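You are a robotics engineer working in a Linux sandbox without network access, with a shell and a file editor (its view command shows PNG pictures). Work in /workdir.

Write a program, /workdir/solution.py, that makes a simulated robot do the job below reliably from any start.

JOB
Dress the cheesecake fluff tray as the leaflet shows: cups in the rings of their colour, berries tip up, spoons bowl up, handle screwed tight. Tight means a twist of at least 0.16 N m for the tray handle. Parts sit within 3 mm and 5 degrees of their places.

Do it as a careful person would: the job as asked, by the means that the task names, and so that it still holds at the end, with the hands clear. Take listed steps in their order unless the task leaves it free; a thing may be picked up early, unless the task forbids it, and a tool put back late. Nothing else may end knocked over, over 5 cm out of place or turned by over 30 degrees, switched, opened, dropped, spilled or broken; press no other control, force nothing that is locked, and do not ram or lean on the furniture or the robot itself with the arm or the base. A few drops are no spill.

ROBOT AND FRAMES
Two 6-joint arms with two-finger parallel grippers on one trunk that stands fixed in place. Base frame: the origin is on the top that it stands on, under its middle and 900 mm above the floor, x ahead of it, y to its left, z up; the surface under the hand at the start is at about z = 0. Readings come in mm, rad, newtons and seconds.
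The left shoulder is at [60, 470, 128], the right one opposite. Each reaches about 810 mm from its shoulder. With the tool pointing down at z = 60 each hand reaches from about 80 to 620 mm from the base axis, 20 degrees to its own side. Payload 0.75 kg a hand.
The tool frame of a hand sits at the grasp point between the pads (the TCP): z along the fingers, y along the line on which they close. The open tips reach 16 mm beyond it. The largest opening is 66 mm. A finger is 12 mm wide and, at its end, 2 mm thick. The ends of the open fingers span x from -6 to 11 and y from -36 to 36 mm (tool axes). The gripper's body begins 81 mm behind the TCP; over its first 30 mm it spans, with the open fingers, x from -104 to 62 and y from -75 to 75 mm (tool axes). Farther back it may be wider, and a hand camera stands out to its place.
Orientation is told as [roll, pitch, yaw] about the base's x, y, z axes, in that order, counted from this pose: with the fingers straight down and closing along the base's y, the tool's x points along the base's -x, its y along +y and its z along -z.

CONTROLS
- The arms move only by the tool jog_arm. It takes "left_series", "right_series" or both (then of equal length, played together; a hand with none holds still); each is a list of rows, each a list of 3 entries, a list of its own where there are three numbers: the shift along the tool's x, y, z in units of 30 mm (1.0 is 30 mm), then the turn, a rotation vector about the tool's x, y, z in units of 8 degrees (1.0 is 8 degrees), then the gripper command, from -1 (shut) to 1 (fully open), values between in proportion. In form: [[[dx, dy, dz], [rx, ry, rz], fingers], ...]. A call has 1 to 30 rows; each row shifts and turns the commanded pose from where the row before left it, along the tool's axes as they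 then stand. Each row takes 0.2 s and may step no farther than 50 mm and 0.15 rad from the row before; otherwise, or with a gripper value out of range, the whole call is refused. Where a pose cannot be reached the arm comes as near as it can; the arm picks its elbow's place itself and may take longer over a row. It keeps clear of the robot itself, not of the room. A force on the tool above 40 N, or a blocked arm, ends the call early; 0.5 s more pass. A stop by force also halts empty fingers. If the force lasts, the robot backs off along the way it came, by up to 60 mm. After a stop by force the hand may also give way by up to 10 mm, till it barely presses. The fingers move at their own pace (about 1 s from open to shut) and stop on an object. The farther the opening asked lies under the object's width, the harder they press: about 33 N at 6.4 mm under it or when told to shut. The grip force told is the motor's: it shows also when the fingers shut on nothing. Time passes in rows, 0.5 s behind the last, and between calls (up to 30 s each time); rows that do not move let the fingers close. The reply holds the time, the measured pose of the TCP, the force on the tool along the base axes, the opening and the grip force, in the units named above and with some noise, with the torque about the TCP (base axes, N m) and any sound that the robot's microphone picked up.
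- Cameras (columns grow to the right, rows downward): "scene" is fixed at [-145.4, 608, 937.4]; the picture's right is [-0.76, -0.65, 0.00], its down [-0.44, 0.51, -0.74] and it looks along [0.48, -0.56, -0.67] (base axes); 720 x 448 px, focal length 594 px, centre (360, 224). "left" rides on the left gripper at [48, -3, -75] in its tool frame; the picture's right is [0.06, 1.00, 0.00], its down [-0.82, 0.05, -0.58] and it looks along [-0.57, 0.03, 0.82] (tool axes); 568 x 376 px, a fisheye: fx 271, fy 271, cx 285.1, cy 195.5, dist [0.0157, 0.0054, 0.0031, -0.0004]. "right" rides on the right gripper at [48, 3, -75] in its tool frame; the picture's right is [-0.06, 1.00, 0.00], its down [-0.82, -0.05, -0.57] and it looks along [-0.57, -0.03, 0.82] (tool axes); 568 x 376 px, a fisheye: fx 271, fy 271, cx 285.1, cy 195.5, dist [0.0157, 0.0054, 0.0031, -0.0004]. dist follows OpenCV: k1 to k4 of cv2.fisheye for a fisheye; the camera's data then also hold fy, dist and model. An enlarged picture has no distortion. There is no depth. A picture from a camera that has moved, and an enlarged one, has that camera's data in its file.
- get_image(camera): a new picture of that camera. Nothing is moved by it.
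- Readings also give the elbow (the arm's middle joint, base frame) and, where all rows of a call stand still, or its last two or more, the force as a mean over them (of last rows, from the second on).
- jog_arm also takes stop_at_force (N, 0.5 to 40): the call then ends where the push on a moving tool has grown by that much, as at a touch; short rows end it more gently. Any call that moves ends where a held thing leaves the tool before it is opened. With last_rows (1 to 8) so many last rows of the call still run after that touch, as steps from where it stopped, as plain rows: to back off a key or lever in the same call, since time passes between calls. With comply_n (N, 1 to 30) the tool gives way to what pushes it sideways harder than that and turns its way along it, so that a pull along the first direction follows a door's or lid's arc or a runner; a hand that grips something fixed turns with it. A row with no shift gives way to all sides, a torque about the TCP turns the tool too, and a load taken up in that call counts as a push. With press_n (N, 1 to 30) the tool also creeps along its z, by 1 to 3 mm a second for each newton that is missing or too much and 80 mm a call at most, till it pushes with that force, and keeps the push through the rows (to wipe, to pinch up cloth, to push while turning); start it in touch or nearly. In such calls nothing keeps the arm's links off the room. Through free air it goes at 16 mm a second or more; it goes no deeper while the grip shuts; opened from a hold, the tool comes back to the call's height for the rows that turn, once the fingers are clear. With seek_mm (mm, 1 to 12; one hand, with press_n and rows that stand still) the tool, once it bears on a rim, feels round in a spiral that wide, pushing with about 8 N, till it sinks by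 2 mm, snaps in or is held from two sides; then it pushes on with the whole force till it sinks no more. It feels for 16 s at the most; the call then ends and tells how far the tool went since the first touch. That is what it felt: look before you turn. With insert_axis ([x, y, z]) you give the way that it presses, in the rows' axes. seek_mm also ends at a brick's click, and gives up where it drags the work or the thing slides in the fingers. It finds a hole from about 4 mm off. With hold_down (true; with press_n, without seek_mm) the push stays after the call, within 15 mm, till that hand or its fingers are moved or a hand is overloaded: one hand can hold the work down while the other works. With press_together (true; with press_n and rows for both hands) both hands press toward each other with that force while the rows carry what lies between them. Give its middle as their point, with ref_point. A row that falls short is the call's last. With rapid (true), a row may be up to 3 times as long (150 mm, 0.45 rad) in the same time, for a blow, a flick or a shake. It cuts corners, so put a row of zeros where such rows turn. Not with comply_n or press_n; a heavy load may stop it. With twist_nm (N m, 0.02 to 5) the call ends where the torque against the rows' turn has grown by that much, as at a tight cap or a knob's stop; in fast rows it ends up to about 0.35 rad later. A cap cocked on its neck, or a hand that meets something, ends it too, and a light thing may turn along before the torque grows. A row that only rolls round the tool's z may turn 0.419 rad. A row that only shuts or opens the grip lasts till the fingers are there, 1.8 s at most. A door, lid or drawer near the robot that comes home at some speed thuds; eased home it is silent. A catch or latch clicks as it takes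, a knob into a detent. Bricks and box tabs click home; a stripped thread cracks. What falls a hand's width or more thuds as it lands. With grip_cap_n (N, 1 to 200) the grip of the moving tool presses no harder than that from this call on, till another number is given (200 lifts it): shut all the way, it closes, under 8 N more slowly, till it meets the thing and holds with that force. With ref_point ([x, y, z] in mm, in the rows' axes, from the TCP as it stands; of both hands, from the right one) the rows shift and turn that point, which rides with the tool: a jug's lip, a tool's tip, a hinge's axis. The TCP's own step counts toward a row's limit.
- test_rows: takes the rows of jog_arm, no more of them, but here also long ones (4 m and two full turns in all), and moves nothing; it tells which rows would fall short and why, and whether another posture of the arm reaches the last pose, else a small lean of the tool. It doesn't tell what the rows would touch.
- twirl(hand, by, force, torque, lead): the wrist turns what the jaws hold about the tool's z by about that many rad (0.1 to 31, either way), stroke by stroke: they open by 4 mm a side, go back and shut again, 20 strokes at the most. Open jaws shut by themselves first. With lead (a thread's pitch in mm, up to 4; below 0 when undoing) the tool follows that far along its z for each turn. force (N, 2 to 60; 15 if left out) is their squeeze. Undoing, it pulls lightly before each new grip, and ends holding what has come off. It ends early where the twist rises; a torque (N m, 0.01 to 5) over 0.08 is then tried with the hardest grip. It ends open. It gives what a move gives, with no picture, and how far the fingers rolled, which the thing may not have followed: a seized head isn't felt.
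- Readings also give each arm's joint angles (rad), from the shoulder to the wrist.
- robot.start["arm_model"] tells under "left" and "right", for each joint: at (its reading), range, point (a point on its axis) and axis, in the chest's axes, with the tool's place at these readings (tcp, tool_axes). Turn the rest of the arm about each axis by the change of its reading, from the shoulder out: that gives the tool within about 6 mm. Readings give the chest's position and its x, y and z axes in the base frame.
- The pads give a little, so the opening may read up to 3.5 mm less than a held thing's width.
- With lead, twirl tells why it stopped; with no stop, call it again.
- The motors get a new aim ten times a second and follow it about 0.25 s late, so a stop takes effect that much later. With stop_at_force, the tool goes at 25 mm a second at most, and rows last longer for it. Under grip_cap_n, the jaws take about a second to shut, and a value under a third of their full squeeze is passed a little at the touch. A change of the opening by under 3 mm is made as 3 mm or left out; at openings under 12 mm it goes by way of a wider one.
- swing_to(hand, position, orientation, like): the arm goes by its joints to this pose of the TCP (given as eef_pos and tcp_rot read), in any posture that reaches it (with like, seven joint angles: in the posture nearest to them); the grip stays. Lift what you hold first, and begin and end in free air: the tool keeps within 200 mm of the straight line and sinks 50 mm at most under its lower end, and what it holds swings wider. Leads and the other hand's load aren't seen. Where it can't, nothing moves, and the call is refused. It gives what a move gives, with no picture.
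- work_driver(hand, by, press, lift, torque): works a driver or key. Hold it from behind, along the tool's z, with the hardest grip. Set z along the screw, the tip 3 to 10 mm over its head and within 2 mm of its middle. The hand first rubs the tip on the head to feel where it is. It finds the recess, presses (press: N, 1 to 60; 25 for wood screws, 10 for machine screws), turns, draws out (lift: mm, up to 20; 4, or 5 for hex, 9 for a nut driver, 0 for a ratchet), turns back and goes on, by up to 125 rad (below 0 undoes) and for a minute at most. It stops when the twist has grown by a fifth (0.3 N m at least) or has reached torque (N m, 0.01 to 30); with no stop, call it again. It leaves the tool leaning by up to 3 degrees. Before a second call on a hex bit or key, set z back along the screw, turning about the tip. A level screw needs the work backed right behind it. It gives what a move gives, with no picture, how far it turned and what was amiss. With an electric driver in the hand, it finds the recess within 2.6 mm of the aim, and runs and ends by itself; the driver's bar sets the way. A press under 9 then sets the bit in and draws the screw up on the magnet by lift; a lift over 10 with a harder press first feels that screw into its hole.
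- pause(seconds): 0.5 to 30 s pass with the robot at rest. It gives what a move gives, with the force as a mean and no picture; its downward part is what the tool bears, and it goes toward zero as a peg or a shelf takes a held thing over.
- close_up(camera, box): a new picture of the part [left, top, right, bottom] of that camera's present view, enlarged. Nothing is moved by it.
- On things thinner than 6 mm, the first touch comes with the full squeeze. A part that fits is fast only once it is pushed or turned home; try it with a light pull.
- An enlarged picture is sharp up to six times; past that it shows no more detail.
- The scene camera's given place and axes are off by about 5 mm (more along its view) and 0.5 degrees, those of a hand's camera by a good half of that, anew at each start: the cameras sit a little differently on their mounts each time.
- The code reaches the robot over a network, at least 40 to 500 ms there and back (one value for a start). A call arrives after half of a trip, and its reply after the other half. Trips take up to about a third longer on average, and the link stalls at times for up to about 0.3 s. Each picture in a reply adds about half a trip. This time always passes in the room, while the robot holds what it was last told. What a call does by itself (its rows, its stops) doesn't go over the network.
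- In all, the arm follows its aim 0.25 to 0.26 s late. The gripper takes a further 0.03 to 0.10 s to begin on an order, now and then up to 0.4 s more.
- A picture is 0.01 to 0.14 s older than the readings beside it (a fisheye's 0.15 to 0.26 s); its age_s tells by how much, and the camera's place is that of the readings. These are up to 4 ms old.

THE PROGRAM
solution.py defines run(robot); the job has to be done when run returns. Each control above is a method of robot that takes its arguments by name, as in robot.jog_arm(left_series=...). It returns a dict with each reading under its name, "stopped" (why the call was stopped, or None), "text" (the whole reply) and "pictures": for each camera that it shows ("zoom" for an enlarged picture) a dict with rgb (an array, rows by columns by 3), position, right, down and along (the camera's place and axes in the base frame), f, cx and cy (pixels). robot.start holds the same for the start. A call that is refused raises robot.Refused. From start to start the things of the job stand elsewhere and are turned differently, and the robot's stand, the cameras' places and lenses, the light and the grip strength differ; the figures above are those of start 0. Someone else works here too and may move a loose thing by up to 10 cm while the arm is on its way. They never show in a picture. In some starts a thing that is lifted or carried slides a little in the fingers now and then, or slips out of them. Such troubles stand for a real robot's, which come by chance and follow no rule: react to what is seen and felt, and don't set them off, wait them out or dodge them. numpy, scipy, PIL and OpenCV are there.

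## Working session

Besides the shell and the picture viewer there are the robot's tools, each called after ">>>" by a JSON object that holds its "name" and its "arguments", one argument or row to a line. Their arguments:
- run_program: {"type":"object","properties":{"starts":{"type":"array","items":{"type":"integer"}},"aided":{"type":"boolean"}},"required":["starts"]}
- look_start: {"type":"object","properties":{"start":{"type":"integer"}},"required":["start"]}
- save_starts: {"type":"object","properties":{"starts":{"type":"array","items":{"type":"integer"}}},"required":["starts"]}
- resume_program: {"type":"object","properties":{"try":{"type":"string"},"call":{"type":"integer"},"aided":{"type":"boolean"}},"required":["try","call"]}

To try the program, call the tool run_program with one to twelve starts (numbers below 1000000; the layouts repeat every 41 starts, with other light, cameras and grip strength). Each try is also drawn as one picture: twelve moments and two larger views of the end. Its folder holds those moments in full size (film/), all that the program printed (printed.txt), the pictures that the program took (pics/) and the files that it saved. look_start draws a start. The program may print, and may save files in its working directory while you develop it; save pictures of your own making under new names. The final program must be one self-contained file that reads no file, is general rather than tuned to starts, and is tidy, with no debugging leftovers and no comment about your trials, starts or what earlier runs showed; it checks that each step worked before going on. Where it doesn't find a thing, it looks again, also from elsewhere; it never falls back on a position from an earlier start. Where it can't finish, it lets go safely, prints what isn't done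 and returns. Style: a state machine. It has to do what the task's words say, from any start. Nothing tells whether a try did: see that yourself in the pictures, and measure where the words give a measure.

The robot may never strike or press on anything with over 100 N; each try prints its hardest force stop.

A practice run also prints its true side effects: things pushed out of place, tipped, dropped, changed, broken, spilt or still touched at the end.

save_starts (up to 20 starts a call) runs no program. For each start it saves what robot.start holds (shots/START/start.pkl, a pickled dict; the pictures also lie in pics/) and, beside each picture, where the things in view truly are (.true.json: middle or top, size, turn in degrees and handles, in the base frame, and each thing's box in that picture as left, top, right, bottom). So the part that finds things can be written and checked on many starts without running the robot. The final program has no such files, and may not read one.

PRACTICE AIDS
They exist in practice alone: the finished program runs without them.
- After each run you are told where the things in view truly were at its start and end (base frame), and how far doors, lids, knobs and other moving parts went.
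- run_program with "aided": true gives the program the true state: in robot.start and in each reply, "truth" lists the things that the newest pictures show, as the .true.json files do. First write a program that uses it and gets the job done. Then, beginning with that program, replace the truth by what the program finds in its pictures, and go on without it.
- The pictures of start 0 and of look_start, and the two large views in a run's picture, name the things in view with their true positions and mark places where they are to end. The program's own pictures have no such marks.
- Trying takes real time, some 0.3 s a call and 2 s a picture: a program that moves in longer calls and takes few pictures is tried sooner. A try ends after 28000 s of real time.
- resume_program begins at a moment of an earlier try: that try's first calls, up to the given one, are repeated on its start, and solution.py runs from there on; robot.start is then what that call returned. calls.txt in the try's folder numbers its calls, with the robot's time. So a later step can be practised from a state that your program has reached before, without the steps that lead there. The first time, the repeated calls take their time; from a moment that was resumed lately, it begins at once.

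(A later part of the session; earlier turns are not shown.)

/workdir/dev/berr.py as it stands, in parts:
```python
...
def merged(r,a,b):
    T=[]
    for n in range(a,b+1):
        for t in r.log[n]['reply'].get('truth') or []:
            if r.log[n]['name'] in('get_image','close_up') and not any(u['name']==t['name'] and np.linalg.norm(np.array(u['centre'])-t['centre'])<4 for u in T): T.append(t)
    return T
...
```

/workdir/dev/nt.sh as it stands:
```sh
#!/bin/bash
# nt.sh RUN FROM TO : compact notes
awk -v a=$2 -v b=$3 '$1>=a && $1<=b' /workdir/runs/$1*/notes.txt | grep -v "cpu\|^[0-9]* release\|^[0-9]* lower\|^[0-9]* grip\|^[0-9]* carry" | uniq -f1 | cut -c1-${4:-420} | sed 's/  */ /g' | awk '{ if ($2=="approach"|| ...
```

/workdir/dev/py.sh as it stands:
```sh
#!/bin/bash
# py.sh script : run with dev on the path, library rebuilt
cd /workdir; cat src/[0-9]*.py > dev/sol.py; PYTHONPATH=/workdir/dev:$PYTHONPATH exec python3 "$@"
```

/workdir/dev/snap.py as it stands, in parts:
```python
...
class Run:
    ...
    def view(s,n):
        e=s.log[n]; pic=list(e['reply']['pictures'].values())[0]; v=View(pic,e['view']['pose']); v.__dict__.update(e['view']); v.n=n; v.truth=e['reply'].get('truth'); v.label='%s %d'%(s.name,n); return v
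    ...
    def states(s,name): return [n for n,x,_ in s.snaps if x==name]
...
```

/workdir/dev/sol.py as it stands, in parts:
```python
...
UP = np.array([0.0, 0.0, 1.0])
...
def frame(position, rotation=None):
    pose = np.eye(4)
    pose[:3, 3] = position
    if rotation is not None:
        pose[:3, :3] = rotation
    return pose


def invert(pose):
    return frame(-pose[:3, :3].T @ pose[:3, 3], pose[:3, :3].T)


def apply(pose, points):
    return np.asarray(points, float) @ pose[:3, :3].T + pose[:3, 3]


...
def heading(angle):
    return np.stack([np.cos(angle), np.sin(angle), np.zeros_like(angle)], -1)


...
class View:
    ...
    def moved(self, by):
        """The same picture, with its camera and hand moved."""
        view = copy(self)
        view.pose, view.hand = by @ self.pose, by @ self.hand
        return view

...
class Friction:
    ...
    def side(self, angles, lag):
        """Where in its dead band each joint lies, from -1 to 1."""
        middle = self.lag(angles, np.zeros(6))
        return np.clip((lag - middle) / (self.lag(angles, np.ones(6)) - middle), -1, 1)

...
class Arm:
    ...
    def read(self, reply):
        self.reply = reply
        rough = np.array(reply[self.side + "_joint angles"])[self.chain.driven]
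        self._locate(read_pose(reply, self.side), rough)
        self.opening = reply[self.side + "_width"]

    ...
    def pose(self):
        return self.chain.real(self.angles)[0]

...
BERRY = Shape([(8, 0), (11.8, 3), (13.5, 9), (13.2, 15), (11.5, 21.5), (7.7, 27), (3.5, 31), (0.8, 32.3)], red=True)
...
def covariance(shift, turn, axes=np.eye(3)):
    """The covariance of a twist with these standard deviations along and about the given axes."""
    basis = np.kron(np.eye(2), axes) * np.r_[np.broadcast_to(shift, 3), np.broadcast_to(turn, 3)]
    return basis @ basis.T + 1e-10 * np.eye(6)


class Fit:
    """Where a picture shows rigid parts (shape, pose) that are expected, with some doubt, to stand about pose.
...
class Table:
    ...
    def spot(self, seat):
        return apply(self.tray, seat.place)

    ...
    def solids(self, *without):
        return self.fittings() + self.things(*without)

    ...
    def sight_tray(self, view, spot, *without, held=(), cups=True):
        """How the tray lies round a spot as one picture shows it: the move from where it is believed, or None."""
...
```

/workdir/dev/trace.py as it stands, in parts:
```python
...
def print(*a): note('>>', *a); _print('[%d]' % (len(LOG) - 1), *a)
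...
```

```bash
cd /workdir && cat > dev/bview.py <<'EOF'
import sys,re; from snap import *; from berr import merged
def above(r,n):
    j=r.job(n,'inspect'); t=j.table; V=[]; k=n+1
    end=[x[0] for x in r.snaps if x[0]>n][0]
    for k in range(n+1,end+1):
        if r.log[k]['name']=='get_image':
            v=r.view(k); seen=t.sight_tray(v,t.tray[:3,3],cups=False)
            if seen is not None: w=v.moved(invert(seen)); w.n=k; w.side=v.side; V.append(w)
    return j,V,merged(r,n+1,end)
if __name__=='__main__':
  for name,i in (('023_start5',1),('023_start8',1),('023_start10',1),('023_start7',1)):
    r=Run(name); n=r.states('inspect')[i]; j,V,T=above(r,n); t=j.table
    tr=[x for x in T if 'tray' in x['name']][0]; sh=t.tray[:2,3]-tr['centre'][:2]
    print(name,n,'tray shift',sh)
    for v in V:
        out=[]
        for s in t.seats:
            if s.kind is Berry and s.part:
                b=[np.array(x['centre'][:2])+sh for x in T if 'garnish' in x['name'] and np.linalg.norm(x['centre'][:2]+sh-t.spot(s)[:2])<10]
                if not b: continue
                p=frame(t.spot(s)); f=Fit(v,[(BERRY,p)],p,covariance([2.5,2.5,.1],.001),t.solids(s.part))
                out.append('%s %s %.1f/%.1f'%((t.spot(s)-t.tray[:3,3])[:2].round(),f.pose[:2,3]-b[0],f.score,f.shown))
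        print(' ',v.n,v.side[0],(v.eye-t.tray[:3,3]).round(),' | '.join(out))
EOF
bash dev/py.sh dev/bview.py
```

```text
023_start5 564 tray shift [-3.5  1.9]
  566 r [-73. -47. 229.] [-70.  39.] [-0.9 -2.3] 0.9/0.8 | [-69. -40.] [-0.9 -0.9] 0.9/0.5 | [  1. -80.] [ 0.1 -1.2] 1.0/0.8
  568 r [-27. -90. 230.] [-70.  39.] [ 0.4 -1.5] 0.0/0.0 | [-69. -40.] [-1.2 -1.6] 0.9/0.9 | [  1. -80.] [ 0.1 -1.9] 0.9/0.8
  570 r [ -16. -195.  221.] [-70.  39.] [-0.5 -2.4] 0.9/0.3 | [-69. -40.] [-1.6 -2.1] 0.9/0.7 | [  1. -80.] [-0.1 -2.8] 0.9/0.7
  579 l [-71.  47. 232.] [-70.  39.] [-0.8 -1.7] 0.9/0.4 | [-69. -40.] [-2.  -0.3] 1.0/0.8 | [  1. -80.] [-0.4 -2. ] 0.0/0.0
  581 l [-25.  86. 232.] [-70.  39.] [-1.2 -1.6] 0.9/0.9 | [-69. -40.] [-0.3  0.3] 1.0/0.2 | [  1. -80.] [-0.5 -0.6] 0.9/0.7
  583 l [-18. 192. 226.] [-70.  39.] [-0.8 -0.4] 0.8/0.7 | [-69. -40.] [-0.7  1.7] 0.9/0.7 | [  1. -80.] [-0.4 -0.4] 1.0/0.7
023_start8 606 tray shift [6.3 0.4]
  608 r [-76. -44. 229.] [-69.  40.] [-1.3 -1.4] 0.9/0.8 | [-69. -40.] [0.1 1. ] 0.9/0.5 | [ -0. -80.] [-1.9  0.5] 1.0/0.8
  610 r [-30. -89. 227.] [-69.  40.] [-1.1  0.3] 0.0/0.0 | [-69. -40.] [-0.6 -0.7] 0.7/1.0 | [ -0. -80.] [-0.8 -0.6] 0.8/0.8
  612 r [ -20. -192.  220.] [-69.  40.] [-0.7 -0.7] 0.8/0.3 | [-69. -40.] [-0.5 -1.1] 0.9/0.7 | [ -0. -80.] [-0.7 -1.5] 0.8/0.7
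  621 l [-71.  45. 231.] [-69.  40.] [-0.5 -4.6] 0.7/0.5 | [-69. -40.] [-0.8  0.8] 0.9/0.8 | [ -0. -80.] [-0.3  0. ] 0.0/0.0
  623 l [-28.  84. 232.] [-69.  40.] [-1.2 -0.8] 0.8/1.0 | [-69. -40.] [0.1 0.5] 1.0/0.2 | [ -0. -80.] [-1.6  1.4] 0.8/0.7
  625 l [-17. 189. 223.] [-69.  40.] [-0.4  0.9] 0.9/0.7 | [-69. -40.] [0.5 1.7] 0.4/0.7 | [ -0. -80.] [-1.1  1.7] 0.8/0.7
023_start10 762 tray shift [-2.   0.3]
  764 l [-70.  48. 220.] [-69. -40.] [-1.7  1.1] 0.9/0.8 | [ -0. -80.] [-2.4  2. ] 0.8/0.3 | [ 69. -40.] [-1.7 -0.5] 0.9/0.4
  766 l [-24.  85. 221.] [-69. -40.] [0.6 1.3] 0.0/0.0 | [ -0. -80.] [-2.2  1.8] 0.9/0.7 | [ 69. -40.] [0.1 0.7] 0.0/0.0
  768 l [-14. 187. 214.] [-69. -40.] [-0.   2.4] 0.8/0.4 | [ -0. -80.] [-1.6  3.5] 1.0/0.7 | [ 69. -40.] [-3.   0.5] 0.9/0.4
  777 r [-70. -43. 225.] [-69. -40.] [-0.1 -0.5] 1.0/0.4 | [ -0. -80.] [-1.9 -0.8] 1.0/0.8 | [ 69. -40.] [-2.1 -0.7] 0.9/0.4
  779 r [-27. -83. 227.] [-69. -40.] [-0.7 -1.2] 0.9/1.0 | [ -0. -80.] [-1.1 -0.5] 1.0/0.5 | [ 69. -40.] [-1.5 -1. ] 1.0/0.7
  781 r [ -19. -188.  222.] [-69. -40.] [-1.7 -1.3] 0.9/0.7 | [ -0. -80.] [-1.3 -1.4] 1.0/0.7 | [ 69. -40.] [-2.1 -1.8] 0.9/0.6
023_start7 783 tray shift [5.7 2.5]
  785 r [-89. -57. 220.] [69. 40.] [-0.8 -1.5] 0.9/0.6 | [-69. -40.] [-1.7 -0.7] 0.0/0.0 | [ 69. -40.] [-2.8  0.2] 1.0/0.4
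  787 r [ -27. -105.  219.] [69. 40.] [-0.8 -0.9] 0.0/0.0 | [-69. -40.] [-0.7 -1.8] 0.9/0.8 | [ 69. -40.] [-2.3 -0.4] 1.0/0.7
  789 r [ -16. -188.  223.] [69. 40.] [-0.8 -0.9] 0.0/0.0 | [-69. -40.] [-0.6 -0.8] 0.9/0.7 | [ 69. -40.] [-1.7  0.2] 1.0/0.6
  798 l [-52.  39. 235.] [69. 40.] [-1.3 -1.5] 1.0/0.3 | [-69. -40.] [-1.6  1.7] 0.9/0.8 | [ 69. -40.] [-1.8 -0. ] 0.7/0.3
  800 l [-23.  62. 235.] [69. 40.] [-1.  -0.8] 1.0/0.8 | [-69. -40.] [3.8 0.9] 0.0/0.0 | [ 69. -40.] [-1.6 -0.9] 0.0/0.0
  802 l [-13. 190. 223.] [69. 40.] [-0.3  1.3] 0.8/0.7 | [-69. -40.] [3.8 0.9] 0.0/0.0 | [ 69. -40.] [-0.7 -0.5] 0.9/0.2
```

```bash
cd /workdir && bash dev/nt.sh 023_start5 666 960 | cut -c1-640
```

```text
 | judge cu [391. 33.] .63 [-.9 1.1 -.5] 1.8 true (395, 31, 107, 0) | judge cu [321. 72.] .55 [.6 -.5 -.9] 1.7 true (326, 70, 107, 0) | judge cu [252. 32.] .65 [-.1 -.7 -.7] .5 true (256, 30, 107, 0) | judge cu [253. -48.] .65 [.1 -.1 -1.2] .6 true (256, -49, 107, 0) | judge cu [322. -88.] .56 [-.1 -.1 -.9] 1.7 true (325, -90, 107, 0) | judge cu [391. -47.] .64 [-.6 -.3 -.3] 1.7 true (395, -50, 107, 0) | judge sp [373. 82.] .53 [-.9 2.3 -.2] 3.6 true (377, 82, 134, 3) | judge sp [269. 82.] .52 [-.7 2. 0 ] 3.2 true (273, 82, 134, 2) | judge sp [218. -8.] .62 [-.6 -1.3 .3] 2.0 true (221, -11, 134, 2) | judge sp [270. -98.] .54 [-.4 1.
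666 approach handle [218.7 -354.3 64. ] @1388 |670f1 .73/1.00 [.1 .3 -.4 0 0 0. ] | b [218.8 -354. 134.6] true None | width 28.3 32.9 tilt 26.46 | >> In carry: the right arm was stopped in row 5 (right hand): the held thing left the tool; the commanded pose is now the measured one.
676 recover 
678 search [226.8 -321.3 136.3]  | candidates .66(228,-313,80|91) .47(203,-184,83|93) .36(325,-10,88|2) .31(182,-250,78|91) | examine [214.4 -244.3 78.1] 92 -> (array([214. , -244.9, 76.3]), 88, 101) | b [214. -244.9 76.3] true None
690 approach handle [227.8 -314.5 73.9] @1443 |692f1 .74/.95 [-.3 -.9 -1. 2.4 -.1 .4] | b [213.9 -245.7 74.3] true None | width 8.8 33.0 tilt 11.39 | >> In carry: the right arm was stopped in row 1 (right hand): the held thing left the tool; the commanded pose is now the measured one.
699 recover 
701 search [228.2 -315.1 104. ]  | candidates .69(226,-312,80|92) .46(197,-179,94|103) .42(296,-394,84|94) .41(207,-204,73|85) | examine [210.3 -243.7 77.6] 92 -> (array([209.4, -244.1, 76.1]), 88, 103) | b [209.4 -244.1 76.1] true None
713 approach handle [225.1 -313.3 73.4] @1504 |715f1 .74/.96 [.1 -1.1 -.8 1.8 .1 .3] | b [209.7 -245. 74.5] true None | width 8.8 33.5 tilt 11.8 |722f1 .88/.38 [-.2 -1.1 1.3 -.3 .4 0. ] |723f20 .50/.03 [2.5 .9 1.5 .1 .2 .1] |726f1 .87/.38 [-.2 -.2 -.2 -.1 .2 0 ] |727f20 .47/.05 [1.3 .2 1.8 -.1 .3 .2] | miss [0. .5 .9 .4 .5 .3] [1.4, .7, 3.1]
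735 check  |737f20 .00/.00 [0. 0. 0. 0. 0. 0.] | >> In check: the tray is not where it was.
737 recover  | locate_tray |739f14 .75/.37 [.1 -.4 -.2 -.1 0. 0 ]
739 approach handle [321.6 -7.8 91. ] @1557 |742f20 .61/.30 [.5 -.2 .2 -.4 .2 .1] |743f1 .78/1.00 [-.3 .2 -.8 .7 -.4 0. ] | b [321.8 -7.9 161.4] true None | width 28.3 32.5 tilt 25.95 |750f1 .73/.94 [1.4 1.3 -.1 1.1 -.5 0 ] |751f20 .55/.31 [.5 -.3 .5 -.4 .2 .1] |753f1 .70/.94 [-.2 -.5 .5 .2 -.1 0 ] |754f20 .58/.31 [.3 0 .5 -.3 .2 0. ] | miss [-.8 -.3 .2 .4 -.3 .4] [5.6, 10.7, 2.3]
759 check  |761f20 .61/.30 [-.8 -1.8 .6 -.4 .3 .1] |761f1 .80/1.00 [-.3 .4 -1.1 .7 -.4 0 ] | judge ha [322. -8.] .80 [-.7 -.7 -1.1] .8 true None | b [321.6 -7.8 162. ] true None
761 screw @1600 |763f20 .61/.28 [-.8 -1.7 .6 -.3 .2 .1]
839 inspect  |841f14 .77/.30 [-1. -1.8 -.2 0 .1 -.1] |843f14 .72/.35 [-1.3 -2.3 -.1 -.1 0 -.1] |845f14 .69/.32 [-.9 -1.8 .3 -.1 0. -.2] |854f14 .74/.30 [-1.3 -2.1 .4 .1 .1 -.1] |856f14 .67/.30 [-.9 -1.8 .2 .1 0. -.2] |858f14 .70/.30 [-.7 -2. -.1 .2 0 -.2] | judge cu [391. 32.] .63 [0. .5 -1. ] 1.6 true (394, 29, 107, 0) | judge cu [321. 72.] .57 [.6 -.4 -.9] 1.9 true (325, 68, 107, 0) | judge cu [252. 32.] .66 [.1 -.5 -.7] .4 true (255, 28, 107, 0) | judge cu [252. -48.] .64 [.1 .1 -1.2] .5 true (255, -51, 107, 0) | judge cu [322. -88.] .55 [.8 -.7 -.5] .2 true (324, -92, 107, 0) | judge cu [391. -48.] .65 [-.3 -.1 -.4] 1.6 true (39
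864 approach spoon [372.4 80.4 82.5] @1885 |866f9 .57/.81 [.4 .7 -.2 .1 -.1 -.1] |867f1 .81/.85 [0 -.2 -.2 0 0 0. ] | b [372.7 82.8 133.4] true ([371, 78, 133], -89, 8) | width 1.4 32.9 tilt 49.84 |875f1 .69/.83 [-.4 -.1 2.7 -.1 .3 0 ] |876f9 .52/.38 [.5 .4 -.1 0. -.1 -.1] |877f1 .87/.29 [-.4 .4 0 0. 0. 0. ] |880f1 .69/.83 [0. 0. -.1 0 .1 0 ] |881f9 .51/.51 [.6 .5 .3 .1 -.2 -.1] |882f1 .75/.60 [-.4 .5 -.2 0. 0. 0. ] | miss [-.9 -2. 2. -1. .8 0 ] [4, -.1, 6.8]
892 check  |894f9 .56/.79 [.4 .6 .1 .1 -.1 0 ] |895f1 .79/.85 [0 -.3 -.1 0. 0 0. ] |895f1 .58/.73 [-.6 0 -.1 0. .4 0. ] | judge sp [372. 80.] .58 [-1.3 -1.6 -.1] 2.8 true (375, 78, 134, 0) | b [372.4 82.5 133.8] true ([375, 78, 134], -91, 0)
895 approach spoon [268.7 -99.9 82.5] @1932 |899f9 .54/.83 [.2 -.7 -.3 -.1 0. -.1] |900f1 .80/.86 [.1 .1 -.2 0. 0. 0 ] | b [269. -98.3 133.3] true ([268, -101, 134], -91, 5) | width 1.8 33.5 tilt 46.05 |911f1 .66/.86 [.9 -.1 -4.8 0 .6 0. ] |912f9 .59/.42 [.2 .1 .5 -.4 -.1 0 ] |913f1 .88/.24 [-.1 -.5 0 0. 0 0. ] |915f1 .70/.85 [0 .1 2.4 .1 -.1 0 ] |916f9 .55/.49 [-.1 .1 .4 -.4 0. 0 ] |917f1 .77/.50 [0. -.9 0 0 0. 0 ] | miss [1.7 .4 -3.7 .8 -.5 .4] [-.5, .3, 5.1]
926 check  |928f9 .54/.83 [.1 -.5 -.2 -.1 .1 -.1] |929f1 .82/.86 [.2 .3 -.2 0. 0. 0. ] |929f1 .68/.73 [-.2 0. -.1 0 .5 0. ] | judge sp [269. -100.] .68 [.3 -1.5 -.1] 2.3 true (272, -100, 134, 1) | b [268.7 -97.8 133.8] true ([272, -100, 134], -87, 1)
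929 approach spoon [424.6 -9.6 82.5] @1984 | b [424.6 -7.5 133.8] true ([423, -12, 133], -90, 7)
929 inspect  |931f14 .78/.29 [0 .1 .2 0 .1 -.1] |933f14 .73/.33 [-.2 -.3 0 -.1 -.1 0 ] |935f14 .71/.32 [.3 -.2 .2 -.1 0 -.1] |944f14 .76/.30 [-.2 0 .3 .1 0. 0. ] |946f14 .68/.31 [0. -.1 -.1 .1 0. -.1] |948f14 .71/.31 [.2 .1 0. .2 0 -.1] | judge cu [390. 30.] .64 [-.5 1.4 -.5] 1.5 true (394, 29, 107, 0) | judge cu [320. 70.] .57 [.2 -.6 -1. ] 2.0 true (325, 68, 107, 0) | judge cu [251. 30.] .66 [-.1 -.5 -.6] .5 true (255, 28, 107, 0) | judge cu [251. -50.] .64 [.1 .1 -1.2] .6 true (255, -51, 107, 0) | judge cu [321. -90.] .57 [.2 .2 -.8] 1.5 true (324, -92, 107, 0) | judge cu [390. -50.] .64 [-.6 -.1 -.4] 1.8 true (394, -52, 107, 0) 
```

```bash
cd /workdir && cat > dev/scr.py <<'EOF'
import sys,re; from snap import *
name=sys.argv[1]; r=Run(name); verbose=len(sys.argv)>2
for n in r.states('screw'):
    end=[x[0] for x in r.snaps if x[0]>n][0]; j=r.job(n,'screw'); side=j.part.arm.side; last=None
    for k in range(n,end+1):
        e=r.log[k]; R=e['reply']; T=R.get('truth') or []
        if e['name']!='jog_arm' or side+'_series' not in e['args']: continue
        s=' '.join('%d,%d/%d'%(*t['centre'][:2],t['tilt']) for t in T if 'spoon' in t['name']); tr=' '.join('%d,%d@%d'%(*t['centre'][:2],t['yaw']) for t in T if 'tray' in t['name'])
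        rows=e['args'][side+'_series']
        if verbose or (s,tr)!=last: print(k,len(rows),e['args'].get('grip_cap_n',''),'w%.1f'%R[side+'_width'],np.array(R[side+'_contact_force']).round(),'%.2f'%R[side+'_wrist_torque'][2],tr,'|',s if (s,tr)!=last else '')
        last=(s,tr)
EOF
bash dev/py.sh dev/scr.py 023_start5 v
```

```text
762 3  w41.6 [-3. -6. -2.] 0.01 324,-12@-90 | 268,-101/4 375,-100/3 220,-13/2 424,-12/4 272,80/3 372,78/5
764 7  w41.6 [ 5. 10.  4.] 0.01 324,-12@-90 | 
765 14  w41.6 [ -8. -10.  -6.] -0.12 324,-12@-90 | 
766 2  w41.6 [ 9. 11.  4.] 0.10 324,-12@-90 | 
767 2  w41.6 [-1. -2. -5.] -0.06 324,-12@-90 | 
768 2  w41.6 [7. 8. 3.] 0.00 324,-12@-90 | 
769 3 8 w28.7 [ 9. 10.  4.] 0.05 324,-12@-90 | 
770 24  w28.7 [ -4. -11.   1.] 0.15 324,-12@-90 | 
771 3 200 w41.6 [-1. -2.  0.] -0.09 324,-12@-90 | 
772 25  w41.6 [ -8. -10.  -6.] -0.10 324,-12@-90 | 
773 3 8 w28.7 [-4. -4. -0.] -0.09 324,-12@-90 | 268,-101/4 375,-100/3 220,-13/2 424,-12/5 272,80/3 372,78/5
774 24  w28.7 [ -4. -10.  -6.] 0.14 324,-12@-90 | 
775 3 200 w41.6 [-3. -9. -4.] 0.07 324,-12@-90 | 
776 25  w41.6 [-8. -9. -4.] -0.13 324,-12@-90 | 
777 2  w41.6 [-3. -6. -2.] 0.01 324,-12@-90 | 
778 2  w41.6 [ -7. -10.  -5.] -0.05 324,-12@-90 | 
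779 3 8 w29.0 [-5. -7. -0.] -0.01 324,-12@-90 | 
780 24  w29.0 [ -4. -11.  -5.] 0.15 324,-12@-90 | 268,-101/4 375,-100/4 220,-13/2 424,-12/5 272,80/3 372,78/5
781 3 200 w42.0 [-1. -2. -0.] 0.05 324,-12@-90 | 
782 25  w42.0 [ -8. -10.  -6.] -0.13 324,-12@-90 | 
783 2  w42.0 [-7. -9. -5.] -0.05 324,-12@-90 | 
784 2  w42.0 [-6. -8. -4.] -0.03 324,-12@-90 | 
785 2  w42.0 [-6. -9. -5.] -0.08 324,-12@-90 | 
786 3 8 w29.0 [-7. -9. -0.] -0.08 324,-12@-90 | 
787 24  w29.0 [ -3. -11.  -4.] 0.20 324,-12@-90 | 268,-101/4 375,-100/4 220,-13/2 424,-12/5 272,80/3 372,78/6
788 3 200 w42.0 [ -4. -11.  -4.] 0.13 324,-12@-90 | 
789 25  w42.0 [ -8. -10.  -5.] -0.07 324,-12@-90 | 
790 3 8 w29.0 [-6. -7.  0.] -0.08 324,-12@-90 | 
791 24  w29.0 [ -6. -13.  -4.] 0.15 324,-12@-90 | 
792 3 200 w42.3 [ 0. -1.  1.] -0.08 324,-12@-90 | 
793 25  w42.3 [-8. -9. -4.] -0.09 324,-12@-90 | 
794 2  w42.3 [-5. -6. -4.] -0.01 324,-12@-90 | 
795 2  w42.3 [5. 5. 1.] 0.06 324,-12@-90 | 
796 2  w42.3 [ 9. 11.  5.] 0.07 324,-12@-90 | 
797 3 8 w29.0 [10. 11.  1.] 0.07 324,-12@-90 | 
798 24  w29.0 [ -4. -11.   0.] 0.10 324,-12@-90 | 
799 3 200 w42.3 [ -4. -11.  -7.] 0.10 324,-12@-90 | 
800 25  w42.3 [ -8. -10.  -5.] -0.10 324,-12@-90 | 
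801 2  w42.3 [ 9. 11.  4.] 0.04 324,-12@-90 | 
802 2  w42.3 [3. 2. 3.] 0.06 324,-12@-90 | 
803 3 8 w28.7 [-7. -7. -0.] -0.08 324,-12@-90 | 
804 24  w28.7 [ -3. -12.  -2.] 0.14 324,-12@-90 | 
805 3 200 w41.6 [ -4. -11.  -5.] 0.11 324,-12@-90 | 
806 25  w41.6 [ -8. -10.  -5.] -0.11 324,-12@-90 | 
807 2  w41.6 [-2. -4. -0.] 0.00 324,-12@-90 | 
808 2  w41.6 [-2. -4. -1.] -0.01 324,-12@-90 | 
809 2  w41.6 [-7. -9. -5.] -0.02 324,-12@-90 | 
810 3 8 w29.0 [-4. -7.  0.] 0.03 324,-12@-90 | 268,-101/5 375,-100/4 220,-13/2 424,-12/5 272,80/3 372,78/7
811 24  w29.0 [ -4. -12.  -6.] 0.13 324,-12@-90 | 268,-101/5 376,-100/4 220,-13/2 424,-12/5 272,81/3 372,78/7
812 3 200 w42.3 [-2. -5. -2.] -0.01 324,-12@-90 | 
813 25  w42.3 [ -8. -11.  -5.] -0.10 324,-12@-90 | 
814 3 8 w29.4 [-4. -5. -0.] -0.02 324,-12@-90 | 
815 24  w29.0 [ -5. -12.  -5.] 0.17 324,-12@-90 | 268,-101/5 376,-100/4 220,-13/2 424,-12/6 272,81/3 372,78/7
816 3 200 w42.3 [-3. -8. -4.] 0.03 324,-12@-90 | 
817 25  w42.3 [ -8. -10.  -6.] -0.05 324,-12@-90 | 
818 2  w42.3 [ -8. -11.  -4.] -0.05 324,-12@-90 | 
819 2  w42.3 [10. 11.  4.] 0.05 324,-12@-90 | 
820 2  w42.3 [-0. -2. -0.] 0.10 324,-12@-90 | 
821 3 8 w29.0 [-2. -5. -0.] 0.05 324,-12@-90 | 
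822 24  w29.0 [ -4. -12.  -5.] 0.15 324,-12@-90 | 268,-101/5 376,-100/4 220,-13/2 424,-12/6 272,81/3 371,78/8
823 3 200 w42.3 [ -3. -11.  -5.] 0.11 324,-12@-90 | 
824 25  w42.3 [-5. -6. -2.] -0.04 324,-12@-90 | 
825 2  w42.3 [ 8. 10.  4.] 0.02 324,-12@-90 | 
826 2  w42.3 [-6. -8. -6.] 0.04 324,-12@-90 | 
827 2  w42.3 [ 9. 12.  5.] 0.11 324,-12@-90 | 
828 3 8 w29.0 [ 7. 10.  2.] 0.05 324,-12@-90 | 
829 24  w29.0 [ -4. -13.   0.] 0.16 324,-12@-90 | 
830 3 200 w42.0 [ -4. -12.  -5.] 0.10 324,-12@-90 | 
831 25  w42.0 [ -9. -10.  -5.] -0.08 324,-12@-90 | 
832 2  w42.0 [ -7. -10.  -4.] 0.00 324,-12@-90 | 
833 2  w42.0 [6. 8. 4.] 0.05 324,-12@-90 | 
834 2  w42.0 [6. 6. 3.] 0.06 324,-12@-90 | 
835 3 200 w28.3 [5. 5. 2.] 0.09 324,-12@-90 | 
836 4  w28.3 [ 9. 10.  3.] 0.36 324,-12@-90 | 
837 5  w28.3 [8. 9. 3.] 0.39 324,-12@-90 | 
838 3 200 w42.3 [6. 6. 0.] 0.03 324,-12@-90 | 
839 7  w42.3 [ 4.  6. -0.] -0.05 324,-12@-90 | 
```

```bash
cd /workdir && cat > dev/seq.py <<'EOF'
import sys,re; from snap import *
r=Run(sys.argv[1]); a,b=int(sys.argv[2]),int(sys.argv[3]); keys=sys.argv[4].split(','); last=None; S={}
for n,x,_ in r.snaps: S.setdefault(n+1,[]).append(x)
for k in range(a,b+1):
    e=r.log[k]; R=e['reply']; T=R.get('truth') or []
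    s=' '.join('%s%d,%d,%d/%d@%d'%(t['name'][:1],*t['centre'],t['tilt'],t['yaw']) if len(keys)<2 or 'tray' in t['name'] else '%d,%d/%d'%(*t['centre'][:2],t['tilt']) for t in T if any(q in t['name'] for q in keys))
    side='left' if 'left_series' in e['args'] else 'right'
    if e['name']=='jog_arm' and (s!=last or k in S): print(k,','.join(S.get(k,[])),len(e['args'][side+'_series']),'w%.1f'%R[side+'_width'],np.array(R[side+'_eef_pos']),'|',s if s!=last else ''); last=s
EOF
bash dev/py.sh dev/seq.py 023_start5 724 762 tray,spoon
```

```text
724  3 w8.8 [309.   -4.6 216. ] | r325,-10,87/0@-90 377,-98/3 221,-11/2 429,-8/3 273,82/2 377,82/3
728 lower 2 w8.8 [308.2  -7.2 212.9] | 
734 release 3 w41.6 [306.4  -7.2 201. ] | 
738 recover,locate_tray 14 w41.6 [293.4 -39.1 275.1] | 
740 approach 3 w44.8 [293.6 -38.6 275.6] | r325,-10,87/0@-90 273,-98/2 377,-98/3 221,-11/2 429,-8/3 273,82/2 377,82/3
744 grip 7 w44.8 [326.6 -11.3 229.1] | 
748  5 w28.3 [325.4 -10.  249.4] | r325,-10,87/0@-90 273,-98/2 377,-98/3 221,-12/2 429,-8/3 273,82/2 377,82/3
749 carry 2 w28.3 [325.5 -11.1 250.2] | 
752  3 w28.3 [323.1 -14.  240.7] | r325,-10,87/0@-90 377,-98/3 221,-12/2 429,-8/3 273,82/2 377,82/3
755 lower 2 w28.3 [323.  -12.1 240. ] | 
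758 release 3 w41.6 [322.5 -13.  228.2] | r324,-12,87/0@-90 375,-100/3 220,-13/2 424,-12/4 272,80/3 372,78/5
762 screw 3 w41.6 [317.8 -24.1 279.6] | r324,-12,87/0@-90 268,-101/4 375,-100/3 220,-13/2 424,-12/4 272,80/3 372,78/5
```

```bash
cd /workdir && bash dev/nt.sh 023_start7 176 400 | cut -c1-700
```

```text
 |178f14 .72/.36 [.5 .1 .3 -.1 0 0 ] |180f14 .67/.41 [0. .1 .1 -.2 -.1 0 ] | judge cu [400. 83.] .65 [.1 .6 -.4] 1.0 true (394, 81, 107, 0) | judge cu [331. 122.] .59 [-.5 -1.2 -.6] 1.3 true (325, 119, 107, 0) | judge cu [261. 82.] .64 [0. -.7 -.9] .2 true (256, 79, 107, 0) | judge cu [262. 2.] .63 [-.2 -.2 -1.1] 1.6 true (256, -1, 107, 0) | judge cu [331. -38.] .59 [-.7 -.1 -.7] 1.6 true (325, -41, 107, 0) | judge cu [400. 3.] .61 [0 0. -.3] 1.2 true (395, -1, 107, 0)
180 approach spoon [441.9 -312.2 63.8] @518 |183f2 .51/1.00 [-1.2 -.4 .2 -.1 .5 0. ] | b [440.7 -312.6 115.3] true ([435, -314, 116], -90, 2) | width 1.5 22.4 tilt 52.89 |189f1 .63/.82 [.3 0. 1.7 .1 -.2 0 ] |190f9 .58/.05 [.8 .7 1.2 -.1 0 .1] |191f1 .84/.13 [-.9 -2.3 -.2 0. 0 0. ] |195f1 .63/.80 [0. .1 .1 .1 -.1 0. ] |196f9 .50/.12 [.9 .1 1.4 -.2 .3 -.1] |197f1 .77/.27 [-.8 -1.3 -.1 0. 0 0 ] | >> In lower: the spoon does not go into its seat.
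200 recover  |203f1 .64/.82 [0 0 -2.5 0. 0. 0 ] |204f9 .53/.06 [.9 .5 1.7 -.1 .1 .1] |205f1 .76/.16 [-.8 -1.6 -.1 0. 0 0. ] |208f1 .62/.81 [0 0. 2. 0. -.1 0. ] |209f9 .54/.10 [.5 .4 1.1 -.1 .2 0 ] |210f1 .72/.23 [-.8 -1.4 -.2 0. 0 0 ] | miss [1.7 -.5 1.4 .1 -.5 .7] [6.4, 8.4, .9]
224 check  |226f9 .55/.26 [.1 .1 .7 -.4 .3 -.1] |227f1 .00/.00 [0. 0. 0. 0. 0. 0.] |227f1 .53/.62 [.3 .1 .1 -.1 .4 0 ] | judge sp [383. 133.] .53 [-.9 1.6 0. ] 2.8 true (377, 132, 134, 3) | b [382.6 134.7 133.8] true ([377, 132, 134], -89, 3)
227 approach spoon [441.1 -278. 64. ] @609 |229f2 .61/.93 [.3 0 1.9 .1 .4 0. ] | b [441.4 -278. 117.2] true ([435, -280, 116], -90, 2) | width 1.5 23.4 tilt 48.43 |235f1 .66/.81 [.3 0. .1 0. -.1 0 ] |236f9 .61/.07 [1.6 1.1 .5 -.1 .4 -.1] |237f1 .00/.00 [.2 -1.9 -.2 0. 0 0. ] |239f1 .69/.82 [0 .1 .2 .1 .1 0. ] |240f9 .53/.12 [1.3 -.2 .5 -.7 .4 .3] |241f1 .78/.36 [-1.4 -.7 -.1 0 0 0. ] | miss [1.9 3. 4.9 1. -.6 -.7] [-2.5, -7.7, 4.6]
254 check  |256f9 .49/.23 [-.3 -.7 .8 -.3 .2 0. ] |257f1 .00/.00 [0. 0. 0. 0. 0. 0.] |257f1 .51/.66 [0 0. 0 0 .2 0 ] | >> The spoon sits 4.2 mm and 6.3 degrees off. | judge sp [279. 132.] .51 [-3.9 1.6 -.2] 6.3 true (269, 131, 134, 4) | b [278.6 134.5 133.8] true ([269, 131, 134], -92, 4)
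257 approach spoon [278.6 132.4 82.5] @662 |261f9 .53/.84 [-.4 1. -.5 0. .2 -.1] |262f1 .79/.82 [-.1 -.1 -.2 0. 0. 0 ] | b [278.3 135.4 133.1] true ([269, 131, 134], -92, 4) | width 1.5 23.0 tilt 50.12 |271f1 .63/.81 [-.4 0 2.1 0 -.5 0. ] |272f9 .51/.42 [0 .6 .2 .2 .1 0 ] |273f1 .75/.19 [-.1 .7 -.1 0 0 0. ] |275f1 .64/.81 [0 .1 -.1 0. -.1 0 ] |276f9 .52/.56 [-.1 1.1 .1 .1 .3 0 ] |277f1 .78/.56 [0 .9 0. 0 0. 0 ] | miss [1.8 -2.4 1.2 -.4 -.5 .2] [-.8, 2.6, 5.9]
285 check  |287f9 .53/.83 [-.2 1.3 -.2 0 .3 -.1] |288f1 .82/.79 [0. 0. -.1 0. 0. 0 ] |288f1 .50/.75 [.8 .1 .2 0 -1.1 0 ] | judge sp [279. 132.] .50 [2.1 -1.5 0. ] 3.7 true (276, 131, 134, 3) | b [278.6 134.5 133.8] true ([276, 131, 134], -91, 3)
288 approach spoon [441.1 -244. 64. ] @705 |291f2 .53/.91 [.3 1.9 .3 .2 -.2 0. ] | b [441.4 -242.1 115.7] true ([435, -246, 116], -90, 2) | width 1.5 23.5 tilt 47.85 |299f1 .66/.82 [.3 0 -.8 0. .1 0 ] |300f9 .65/.11 [-.5 2.2 -.4 -.2 0 0 ] |301f1 .00/.00 [0. 0. 0. 0. 0. 0.] |303f1 .68/.82 [-.1 0. -.2 0 -.1 0. ] |304f9 .56/.20 [.1 .7 .3 .2 0. .3] |305f1 .82/.44 [-.4 -.9 0 0. 0 0. ] | miss [1.6 .8 -.3 .2 -.7 -.4] [-3.5, -2.8, 4.1]
317 check  |319f9 .57/.35 [-.1 .1 .2 0 .2 .4] |320f1 .79/.84 [0 -.1 0 0 0 0 ] |320f1 .55/.72 [-.4 0. .1 .1 .2 0. ] | judge sp [435. 43.] .55 [0 1.5 0. ] 2.2 true (429, 42, 134, 3) | b [434.7 44.7 133.8] true ([429, 42, 134], -91, 3)
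320 approach spoon [441.4 -209.7 64.1] @762 |322f2 .60/.93 [-.7 -.1 1.4 .1 .3 0 ] | b [440.6 -209.8 116.8] true ([435, -212, 116], -90, 2) | width 1.9 23.4 tilt 48.0 |331f1 .73/.87 [.5 -.2 -5.1 -.1 .5 0. ] |332f9 .57/.18 [.1 -.7 .8 .2 .2 -.1] |333f1 .82/.14 [-.1 -.9 -.1 0. 0. 0. ] |336f1 .72/.87 [0. -.1 -2.2 0. .1 0. ] |337f9 .57/.22 [.2 -1.2 1.1 .1 .4 .3] |338f1 .85/.24 [-.2 -.8 0 0. 0. 0 ] | >> In lower: the spoon does not go into its seat.
343 recover  |346f1 .76/.86 [0 0 2.5 0. .1 0. ] |347f9 .65/.11 [.3 1.2 .2 -.1 .3 -.1] |348f1 .00/.00 [0. 0. 0. 0. 0. 0.] |350f1 .71/.87 [.1 -.1 -.1 0 0. 0. ] |351f9 .57/.20 [.1 -1. .8 .2 .2 .2] |352f1 .88/.19 [-.1 -.8 -.1 0. 0 0 ] | >> In lower: the spoon does not go into its seat.
357 recover  |360f1 .76/.89 [0 -.1 -.5 0 .1 0. ] |361f9 .59/.14 [-.2 .3 .5 .1 .3 -.2] |362f1 .00/.00 [0. 0. 0. 0. 0. 0.] |365f1 .71/.89 [0. -.1 -.2 0 .1 0. ] |366f9 .57/.19 [0 -.6 .8 .1 .2 0. ] |367f1 .90/.12 [-.3 -1. -.1 0. 0 0 ] | >> In lower: the spoon does not go into its seat.
371 recover  |374f1 .71/.87 [0 -.1 1.8 0 -.2 0 ] |375f9 .65/.11 [.4 1.1 .1 0 .2 -.1] |376f1 .00/.00 [0. 0. 0. 0. 0. 0.] |379f1 .69/.87 [0. -.1 -.4 0 0. 0. ] |380f9 .56/.21 [.1 -1.6 1.1 0. .4 .3] |381f1 .83/.29 [-.2 -.6 -.1 0 0 0. ] | >> In lower: the spoon does not go into its seat.
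386 recover  |389f1 .77/.90 [-.1 -.2 -4.2 -.1 .3 0 ] |390f9 .59/.18 [.1 -.3 .4 .2 .3 -.1] |391f1 .00/.00 [0. 0. 0. 0. 0. 0.] |393f1 .75/.90 [0 -.2 -.4 -.1 -.1 0. ] |394f9 .60/.17 [-.2 .1 .8 .2 .3 -.3] |395f1 .00/.00 [0. 0. 0. 0. 0. 0.]
```

```bash
cd /workdir && cat > dev/spseq.py <<'EOF'
import sys,re; from snap import *
for name in sys.argv[1:]:
    r=Run(name)
    for i,(n,x,_) in enumerate(r.snaps):
        if x!='lower': continue
        j=r.job(n,'lower')
        if j.part.name!='spoon': continue
        end=r.snaps[i+1][0]; nxt=r.snaps[i+1][1]; arm=j.part.arm; out=[]; w=None
        for k in range(n-3,end+(3 if nxt=='release' else 1)):
            R=r.log[k]['reply']; T=R.get('truth') or []
            if r.log[k]['name']!='jog_arm': continue
            tr=[t for t in T if 'tray' in t['name']]
            if tr: W=np.array(tr[0]['centre'][:2])+104*heading(np.radians(tr[0]['yaw']+30+60*np.arange(6)))[:,:2]; w=W[np.linalg.norm(W-j.goal[:2,3],axis=1).argmin()]
            b=[t for t in T if 'spoon' in t['name'] and np.linalg.norm(t['centre'][:2]-j.goal[:2,3])<22]
            arm.read(R); f=(arm.pose@j.held)[:3,3]-j.goal[:3,3]
            if b and w is not None: out.append('%.0f,%.0f,%.0f/%d(%.1f,%.1f,%.0f)'%(*(np.array(b[0]['centre'])-np.r_[w,134]),b[0]['tilt'],*f))
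        print(name[-2:],n,(j.goal-j.table.tray)[:2,3].round(),'t%d'%np.degrees(np.arccos(-arm.pose[2,2])),'ly%.0f'%np.degrees(j.goal[1,2]),nxt[:3],' '.join(out[:1]+out[1:][-6:]))
EOF
bash dev/py.sh dev/spseq.py 023_start7 023_start10 | sed 's/-0,/0,/g; s/\([(,]\)0\./\1./g; s/-0\./-./g'
```

```text
t7 197 [52. 89.] t50 ly2 rec -1,2,31/4(.2,-.8,34) -1,2,32/4(.2,-.3,34) -1,3,18/4(.4,.5,20) 0,3,9/4(1.9,.5,10)
t7 210 [52. 89.] t50 ly2 rel -2,3,35/4(-.3,.4,37) 0,2,4/4(1.3,-.4,6) 0,2,5/4(1.3,-.3,7) 0,2,0/3(1.7,-.5,1) 0,2,0/3(1.7,-.5,1) 0,2,0/3(1.0,-.8,1) 0,2,0/3(2.5,-36.0,22)
t7 241 [-52.  89.] t47 ly2 rel -1,4,31/4(1.2,1.7,33) -1,2,3/4(.9,-.5,5) -1,3,4/4(1.2,.5,6) 0,4,3/6(1.7,3.1,5) 0,4,3/6(1.9,3.0,5) -4,1,0/4(1.9,3.9,4) -4,1,0/4(1.9,-30.4,25)
t7 277 [-53.  92.] t50 ly2 rel 1,1,30/1(.9,-.4,32) 1,1,18/1(.6,.1,20) 0,1,3/1(.4,-.1,5) 1,0,0/1(1.6,-2.2,1) 1,0,0/1(1.8,-2.4,1) 3,1,0/3(2.1,-3.0,1) 3,1,0/3(2.6,31.1,21)
t7 305 [104.   0.] t45 ly2 rel -3,4,31/4(-.9,3.2,31) -2,3,19/4(-.3,1.8,20) -2,2,5/3(.3,.4,5) -1,2,0/3(1.5,.6,-0) -1,2,0/3(1.6,.8,-0) 0,2,0/3(1.6,.4,-4) 0,2,0/3(1.2,-34.6,15)
t7 338 [-104.   -2.] t45 ly2 rec -1,2,33/6(-.0,.6,29) 0,3,36/6(1.4,.8,32) -1,1,37/6(.4,-.7,34) -2,3,33/6(-.7,.5,30) -1,2,36/6(.4,-.6,32) -1,2,27/7(1.0,1.0,23)
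t7 352 [-104.   -2.] t46 ly2 rec -1,5,33/6(.1,3.5,33) -3,3,33/7(-1.5,1.1,32) -2,2,33/7(-1.2,-.2,32) -2,2,33/7(-.8,-.1,32) -1,1,34/7(.5,-.5,33) -1,2,27/7(1.5,1.7,26)
t7 367 [-104.    0.] t46 ly2 rec -2,6,33/7(-.1,1.8,32) -1,5,35/7(.8,1.1,34) -2,4,36/7(.6,-.2,34) -2,3,34/7(.3,-.4,32) -1,5,24/7(1.4,.9,23)
t7 381 [-104.   -4.] t47 ly2 rec -1,2,32/6(.9,2.1,31) -2,0,35/6(.5,.3,34) -1,0,34/6(1.8,.2,33) -3,0,34/6(-.9,.4,33) -3,0,34/6(-.4,.3,33) -2,2,27/7(1.0,4.5,26)
t7 395 [-104.    4.] t48 ly2 rel -1,7,36/8(.3,-1.4,31) -1,6,12/9(1.1,-.3,7) -1,7,12/9(1.2,-.2,7) 0,8,12/10(2.2,3.2,6) 0,8,12/10(2.1,3.3,6) -1,-2,0/3(2.0,2.6,5) -1,-2,0/3(2.5,-32.0,26)
t7 426 [ 52. -91.] t46 ly2 rel -2,1,32/4(-.2,.5,32) -2,1,5/2(.7,.6,6) -2,1,5/2(.2,-.0,5) -2,1,0/2(1.0,.0,-0) -2,1,0/1(1.0,.2,-0) -1,1,0/2(.7,-.8,-3) -1,1,0/2(1.6,-36.1,16)
t7 453 [-52. -92.] t46 ly2 rel -2,1,37/3(.3,-.3,36) -1,2,7/3(1.0,.6,6) -1,2,7/3(1.0,.8,6) -1,2,0/3(1.1,.5,-1) -1,2,0/3(1.0,.6,-1) 0,2,0/3(1.3,1.1,-2) 0,2,0/3(1.2,-33.4,18)
t7 824 [51. 90.] t49 ly2 rel 0,3,30/3(-.8,.3,32) 0,2,3/3(.5,-.4,5) 0,2,3/3(.5,.1,5) 0,1,0/2(.9,-1.4,1) 0,1,0/2(.8,-1.6,1) 0,2,0/3(.5,-1.5,1) 0,2,0/3(1.5,33.6,20)
t7 918 [51. 91.] t50 ly2 rel -1,3,31/3(-.5,.2,34) -1,3,16/4(-.4,.3,18) -1,2,3/4(-.1,-.3,6) 1,2,-1/3(1.4,-1.2,2) 1,2,0/3(1.2,-1.5,2) 0,2,0/3(1.1,-1.1,0) 0,2,0/3(1.9,34.5,20)
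10 216 [52. 89.] t46 ly2 rel -1,5,29/4(1.1,2.1,32) 0,3,1/4(1.4,-.9,5) 0,3,1/4(1.5,-.8,4) 0,3,-1/4(1.6,.1,3) 0,3,-1/4(2.1,.5,3) 0,2,0/3(2.2,.4,3) 0,2,0/3(1.6,-34.7,24)
10 249 [-52.  88.] t45 ly2 rec -1,2,30/5(.5,1.4,29) 0,1,34/5(1.6,.8,33) -1,1,34/4(.8,.1,33) -1,0,33/5(.6,-.9,32) -2,0,33/5(-.3,-.6,32) -2,2,25/4(.3,1.9,23)
10 264 [-52.  88.] t46 ly2 rel -1,3,31/4(.6,2.2,27) -2,1,10/2(.1,.7,6) -1,1,1/2(.5,.1,-3) -1,1,0/2(.6,.5,-4) -1,1,0/2(1.0,.7,-4) 0,1,0/2(1.2,.7,-4) 0,1,0/2(1.1,-33.1,17)
10 297 [104.  -1.] t47 ly2 rel 0,1,31/4(.7,.7,31) -2,1,6/3(-.4,.9,6) -2,1,5/2(.1,.8,5) -1,1,0/2(.8,.9,-1) -1,1,0/2(.9,1.3,-1) 0,1,0/1(1.5,1.6,-1) 0,1,0/1(.5,-33.6,21)
10 331 [-105.   -2.] t46 ly2 rel -1,1,32/4(1.2,.8,32) -1,0,6/2(1.2,.1,6) -2,1,4/2(.1,.2,5) -1,1,0/2(1.5,.3,-0) -1,1,0/2(1.4,.5,-0) 0,1,0/2(.9,1.3,0) 0,1,0/2(-.6,-34.2,21)
10 360 [ 52. -91.] t46 ly2 rec -1,1,33/4(-.2,.7,32) -1,0,33/4(-.1,.2,33) -1,2,24/3(.7,2.0,23)
10 371 [ 52. -91.] t46 ly2 rec -2,1,33/3(.3,.3,34) -2,0,31/3(-.7,.1,32) -1,0,32/3(-.1,.3,33) -1,1,21/2(.6,.9,23)
10 384 [ 52. -90.] t45 ly2 rel -1,2,30/2(.4,-.2,32) -2,1,4/3(-.0,-1.4,6) -1,2,4/3(-.1,-1.4,6) -1,2,0/3(1.3,-.1,1) -1,2,-1/3(1.2,.1,1) -4,1,0/5(1.4,.0,1) -4,1,0/5(-1.2,-34.6,23)
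10 417 [ 51. -89.] t45 ly2 rel -2,3,34/2(-.2,.0,34) -1,2,5/3(1.2,-2.0,5) -1,2,5/3(1.5,-1.8,5) 0,2,0/3(2.1,-2.0,-1) 0,2,0/3(2.1,-1.9,-1) 0,2,0/3(2.2,-1.9,-1) 0,2,0/3(1.8,-37.5,19)
10 444 [-53. -91.] t46 ly2 rel -1,1,31/3(.6,.6,32) -1,0,4/1(1.0,-.4,5) -1,0,5/2(.5,-.9,5) -2,0,0/1(.1,.1,0) -2,0,0/1(.0,.2,-0) -1,0,0/0(.1,.1,-0) -1,0,0/0(-.9,-34.3,23)
```

```bash
cd /workdir && cat > dev/spgrip.py <<'EOF'
import sys,re; from snap import *
for name in sys.argv[1:]:
    r=Run(name)
    for i,(n,x,_) in enumerate(r.snaps):
        if x!='grip': continue
        j=r.job(n,'grip')
        if j.part.name!='spoon' or j.part.seat: continue
        end=r.snaps[i+2][0]; arm=j.part.arm; out=[]; held=r.job(r.snaps[i+1][0],r.snaps[i+1][1]).held; T0=None; c=r.snaps[i+1][0]
        for k in range(c-2,end+1):
            R=r.log[k]['reply']; T=R.get('truth') or []
            if r.log[k]['name']!='jog_arm': continue
            arm.read(R); p=arm.pose@held; m=apply(p,UP*51.3)
            b=[t for t in T if 'spoon' in t['name'] and np.linalg.norm(t['centre']-m)<16]
            if b:
                d=b[0]['centre']-m; T0=d if T0 is None else T0
                out.append('%d(%.1f,%.1f)d%.0f,%.0f,%.0f'%(b[0]['tilt'],*np.degrees(p[:2,2]),*(d-T0)))
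        print(name[-2:],n,'w%.1f'%arm.opening,' | '.join(out[:7]))
EOF
bash dev/py.sh dev/spgrip.py 023_start7 023_start10 023_start8 | sed 's/-0,/0,/g; s/\([(,]\)0\./\1./g; s/-0\./-./g; s/-0 /0 /g'
```

```text
t7 183 w1.5 2(.0,-.0)d0,0,0 | 2(.0,.0)d-1,0,0 | 1(-.2,-.1)d-2,0,-1 | 4(.0,2.6)d-1,1,-2 | 4(.2,2.8)d-1,0,-2 | 4(.4,3.1)d0,0,-2 | 4(.4,3.0)d-1,0,-3
t7 229 w1.5 2(.2,.1)d0,0,0 | 2(.0,-.0)d-1,0,0 | 2(-.0,-.2)d0,0,0 | 3(-.2,1.8)d0,1,-1 | 4(-.4,1.9)d0,1,-1
t7 291 w1.5 2(.1,-.0)d0,0,0 | 2(-.0,-.0)d-1,0,0 | 2(-.2,.0)d-1,0,-1 | 3(-.7,1.8)d0,1,-1 | 4(-.7,2.0)d0,0,-2
t7 322 w1.9 2(.2,-.0)d0,0,0 | 2(.0,-.0)d-2,0,-1 | 2(.4,.1)d-1,1,-1 | 6(.1,2.3)d-1,1,-4 | 6(.0,2.4)d-1,2,-5 | 6(.1,2.4)d-1,1,-4
t7 412 w1.5 2(.0,.1)d0,0,0 | 2(.0,-.0)d-1,0,0 | 1(.2,-.1)d-1,0,1 | 4(-.1,2.4)d-1,0,0 | 4(-.3,2.6)d-1,0,0
t7 442 w1.5 2(.1,.2)d0,0,0 | 2(.0,-.0)d-1,0,0 | 1(.3,.0)d-1,1,-1 | 4(-.1,2.3)d-1,1,0 | 3(-.4,2.3)d-1,1,0
10 202 w1.5 2(.1,-.0)d0,0,0 | 2(.0,.0)d-1,0,1 | 1(.0,-.1)d0,-1,0 | 3(-.7,1.7)d0,0,0 | 3(-.1,2.1)d-1,-1,0 | 4(-.2,2.4)d-1,-1,0 | 4(-.5,2.5)d-1,0,0
10 235 w1.5 2(-.1,-.1)d0,0,0 | 2(.0,-.0)d-1,0,0 | 2(-.2,.1)d-1,0,-1 | 5(-.2,2.6)d-1,0,1 | 5(-.2,2.6)d-1,-1,0 | 5(-.4,2.8)d-1,-1,0
10 284 w1.5 2(.0,-.0)d0,0,0 | 2(.0,-.0)d-1,0,0 | 2(-.1,-.1)d-1,0,0 | 4(-.1,2.6)d-1,0,0 | 4(-.2,2.5)d-1,0,-1
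10 315 w1.5 2(.0,.1)d0,0,0 | 2(-.0,-.0)d1,0,0 | 2(-.0,.4)d1,-1,-1 | 4(-.1,2.5)d1,-1,0 | 4(-.1,2.4)d1,-1,1 | 4(-.3,2.3)d0,-1,0
10 345 w1.5 2(-.0,-.1)d0,0,0 | 2(.0,-.0)d1,0,0 | 2(.2,-.0)d1,-1,-1 | 4(.1,2.6)d1,-1,0 | 4(-.0,2.5)d0,0,0 | 4(-.1,2.3)d0,-1,0
10 433 w1.5 2(-.1,-.2)d0,0,0 | 1(.0,-.0)d1,0,1 | 1(-.0,.0)d1,0,1 | 3(-.0,2.3)d0,-1,2 | 3(-.4,2.2)d0,-1,1
t8 185 w1.6 2(.1,-.0)d0,0,0 | 2(-.0,-.0)d0,0,-1 | 2(.0,-.0)d0,1,-1 | 3(-.6,1.9)d-1,0,-2 | 4(-.2,2.0)d-1,0,-3
t8 214 w1.6 2(.0,-.0)d0,0,0 | 2(.0,-.0)d0,0,1 | 2(-.0,.3)d-1,0,1 | 4(.4,2.2)d-1,0,-1 | 4(-.0,2.1)d-2,1,0
t8 241 w1.6 2(.2,-.0)d0,0,0 | 2(-.0,-.0)d0,0,0 | 2(.2,.1)d0,0,0 | 4(.1,2.2)d-2,0,-2 | 4(.1,2.1)d-2,1,-1
t8 270 w1.6 2(.1,.2)d0,0,0 | 2(.0,-.0)d0,0,0 | 1(-.2,.1)d-1,0,-1 | 3(.0,2.1)d0,0,-1 | 3(.1,2.0)d-1,1,-2
t8 299 w1.6 2(.1,-.0)d0,0,0 | 2(.0,-.0)d0,0,0 | 2(.0,.2)d0,0,-1 | 4(.1,2.3)d-2,0,-1 | 3(-.0,1.7)d-2,1,-1
t8 330 w1.6 2(-.2,-.1)d0,0,0 | 2(.0,-.0)d0,0,0 | 1(.0,-.1)d0,0,-1 | 4(-.1,2.1)d-1,0,0 | 4(-.3,2.1)d0,1,0 | 4(-.4,2.0)d-1,1,-1
```

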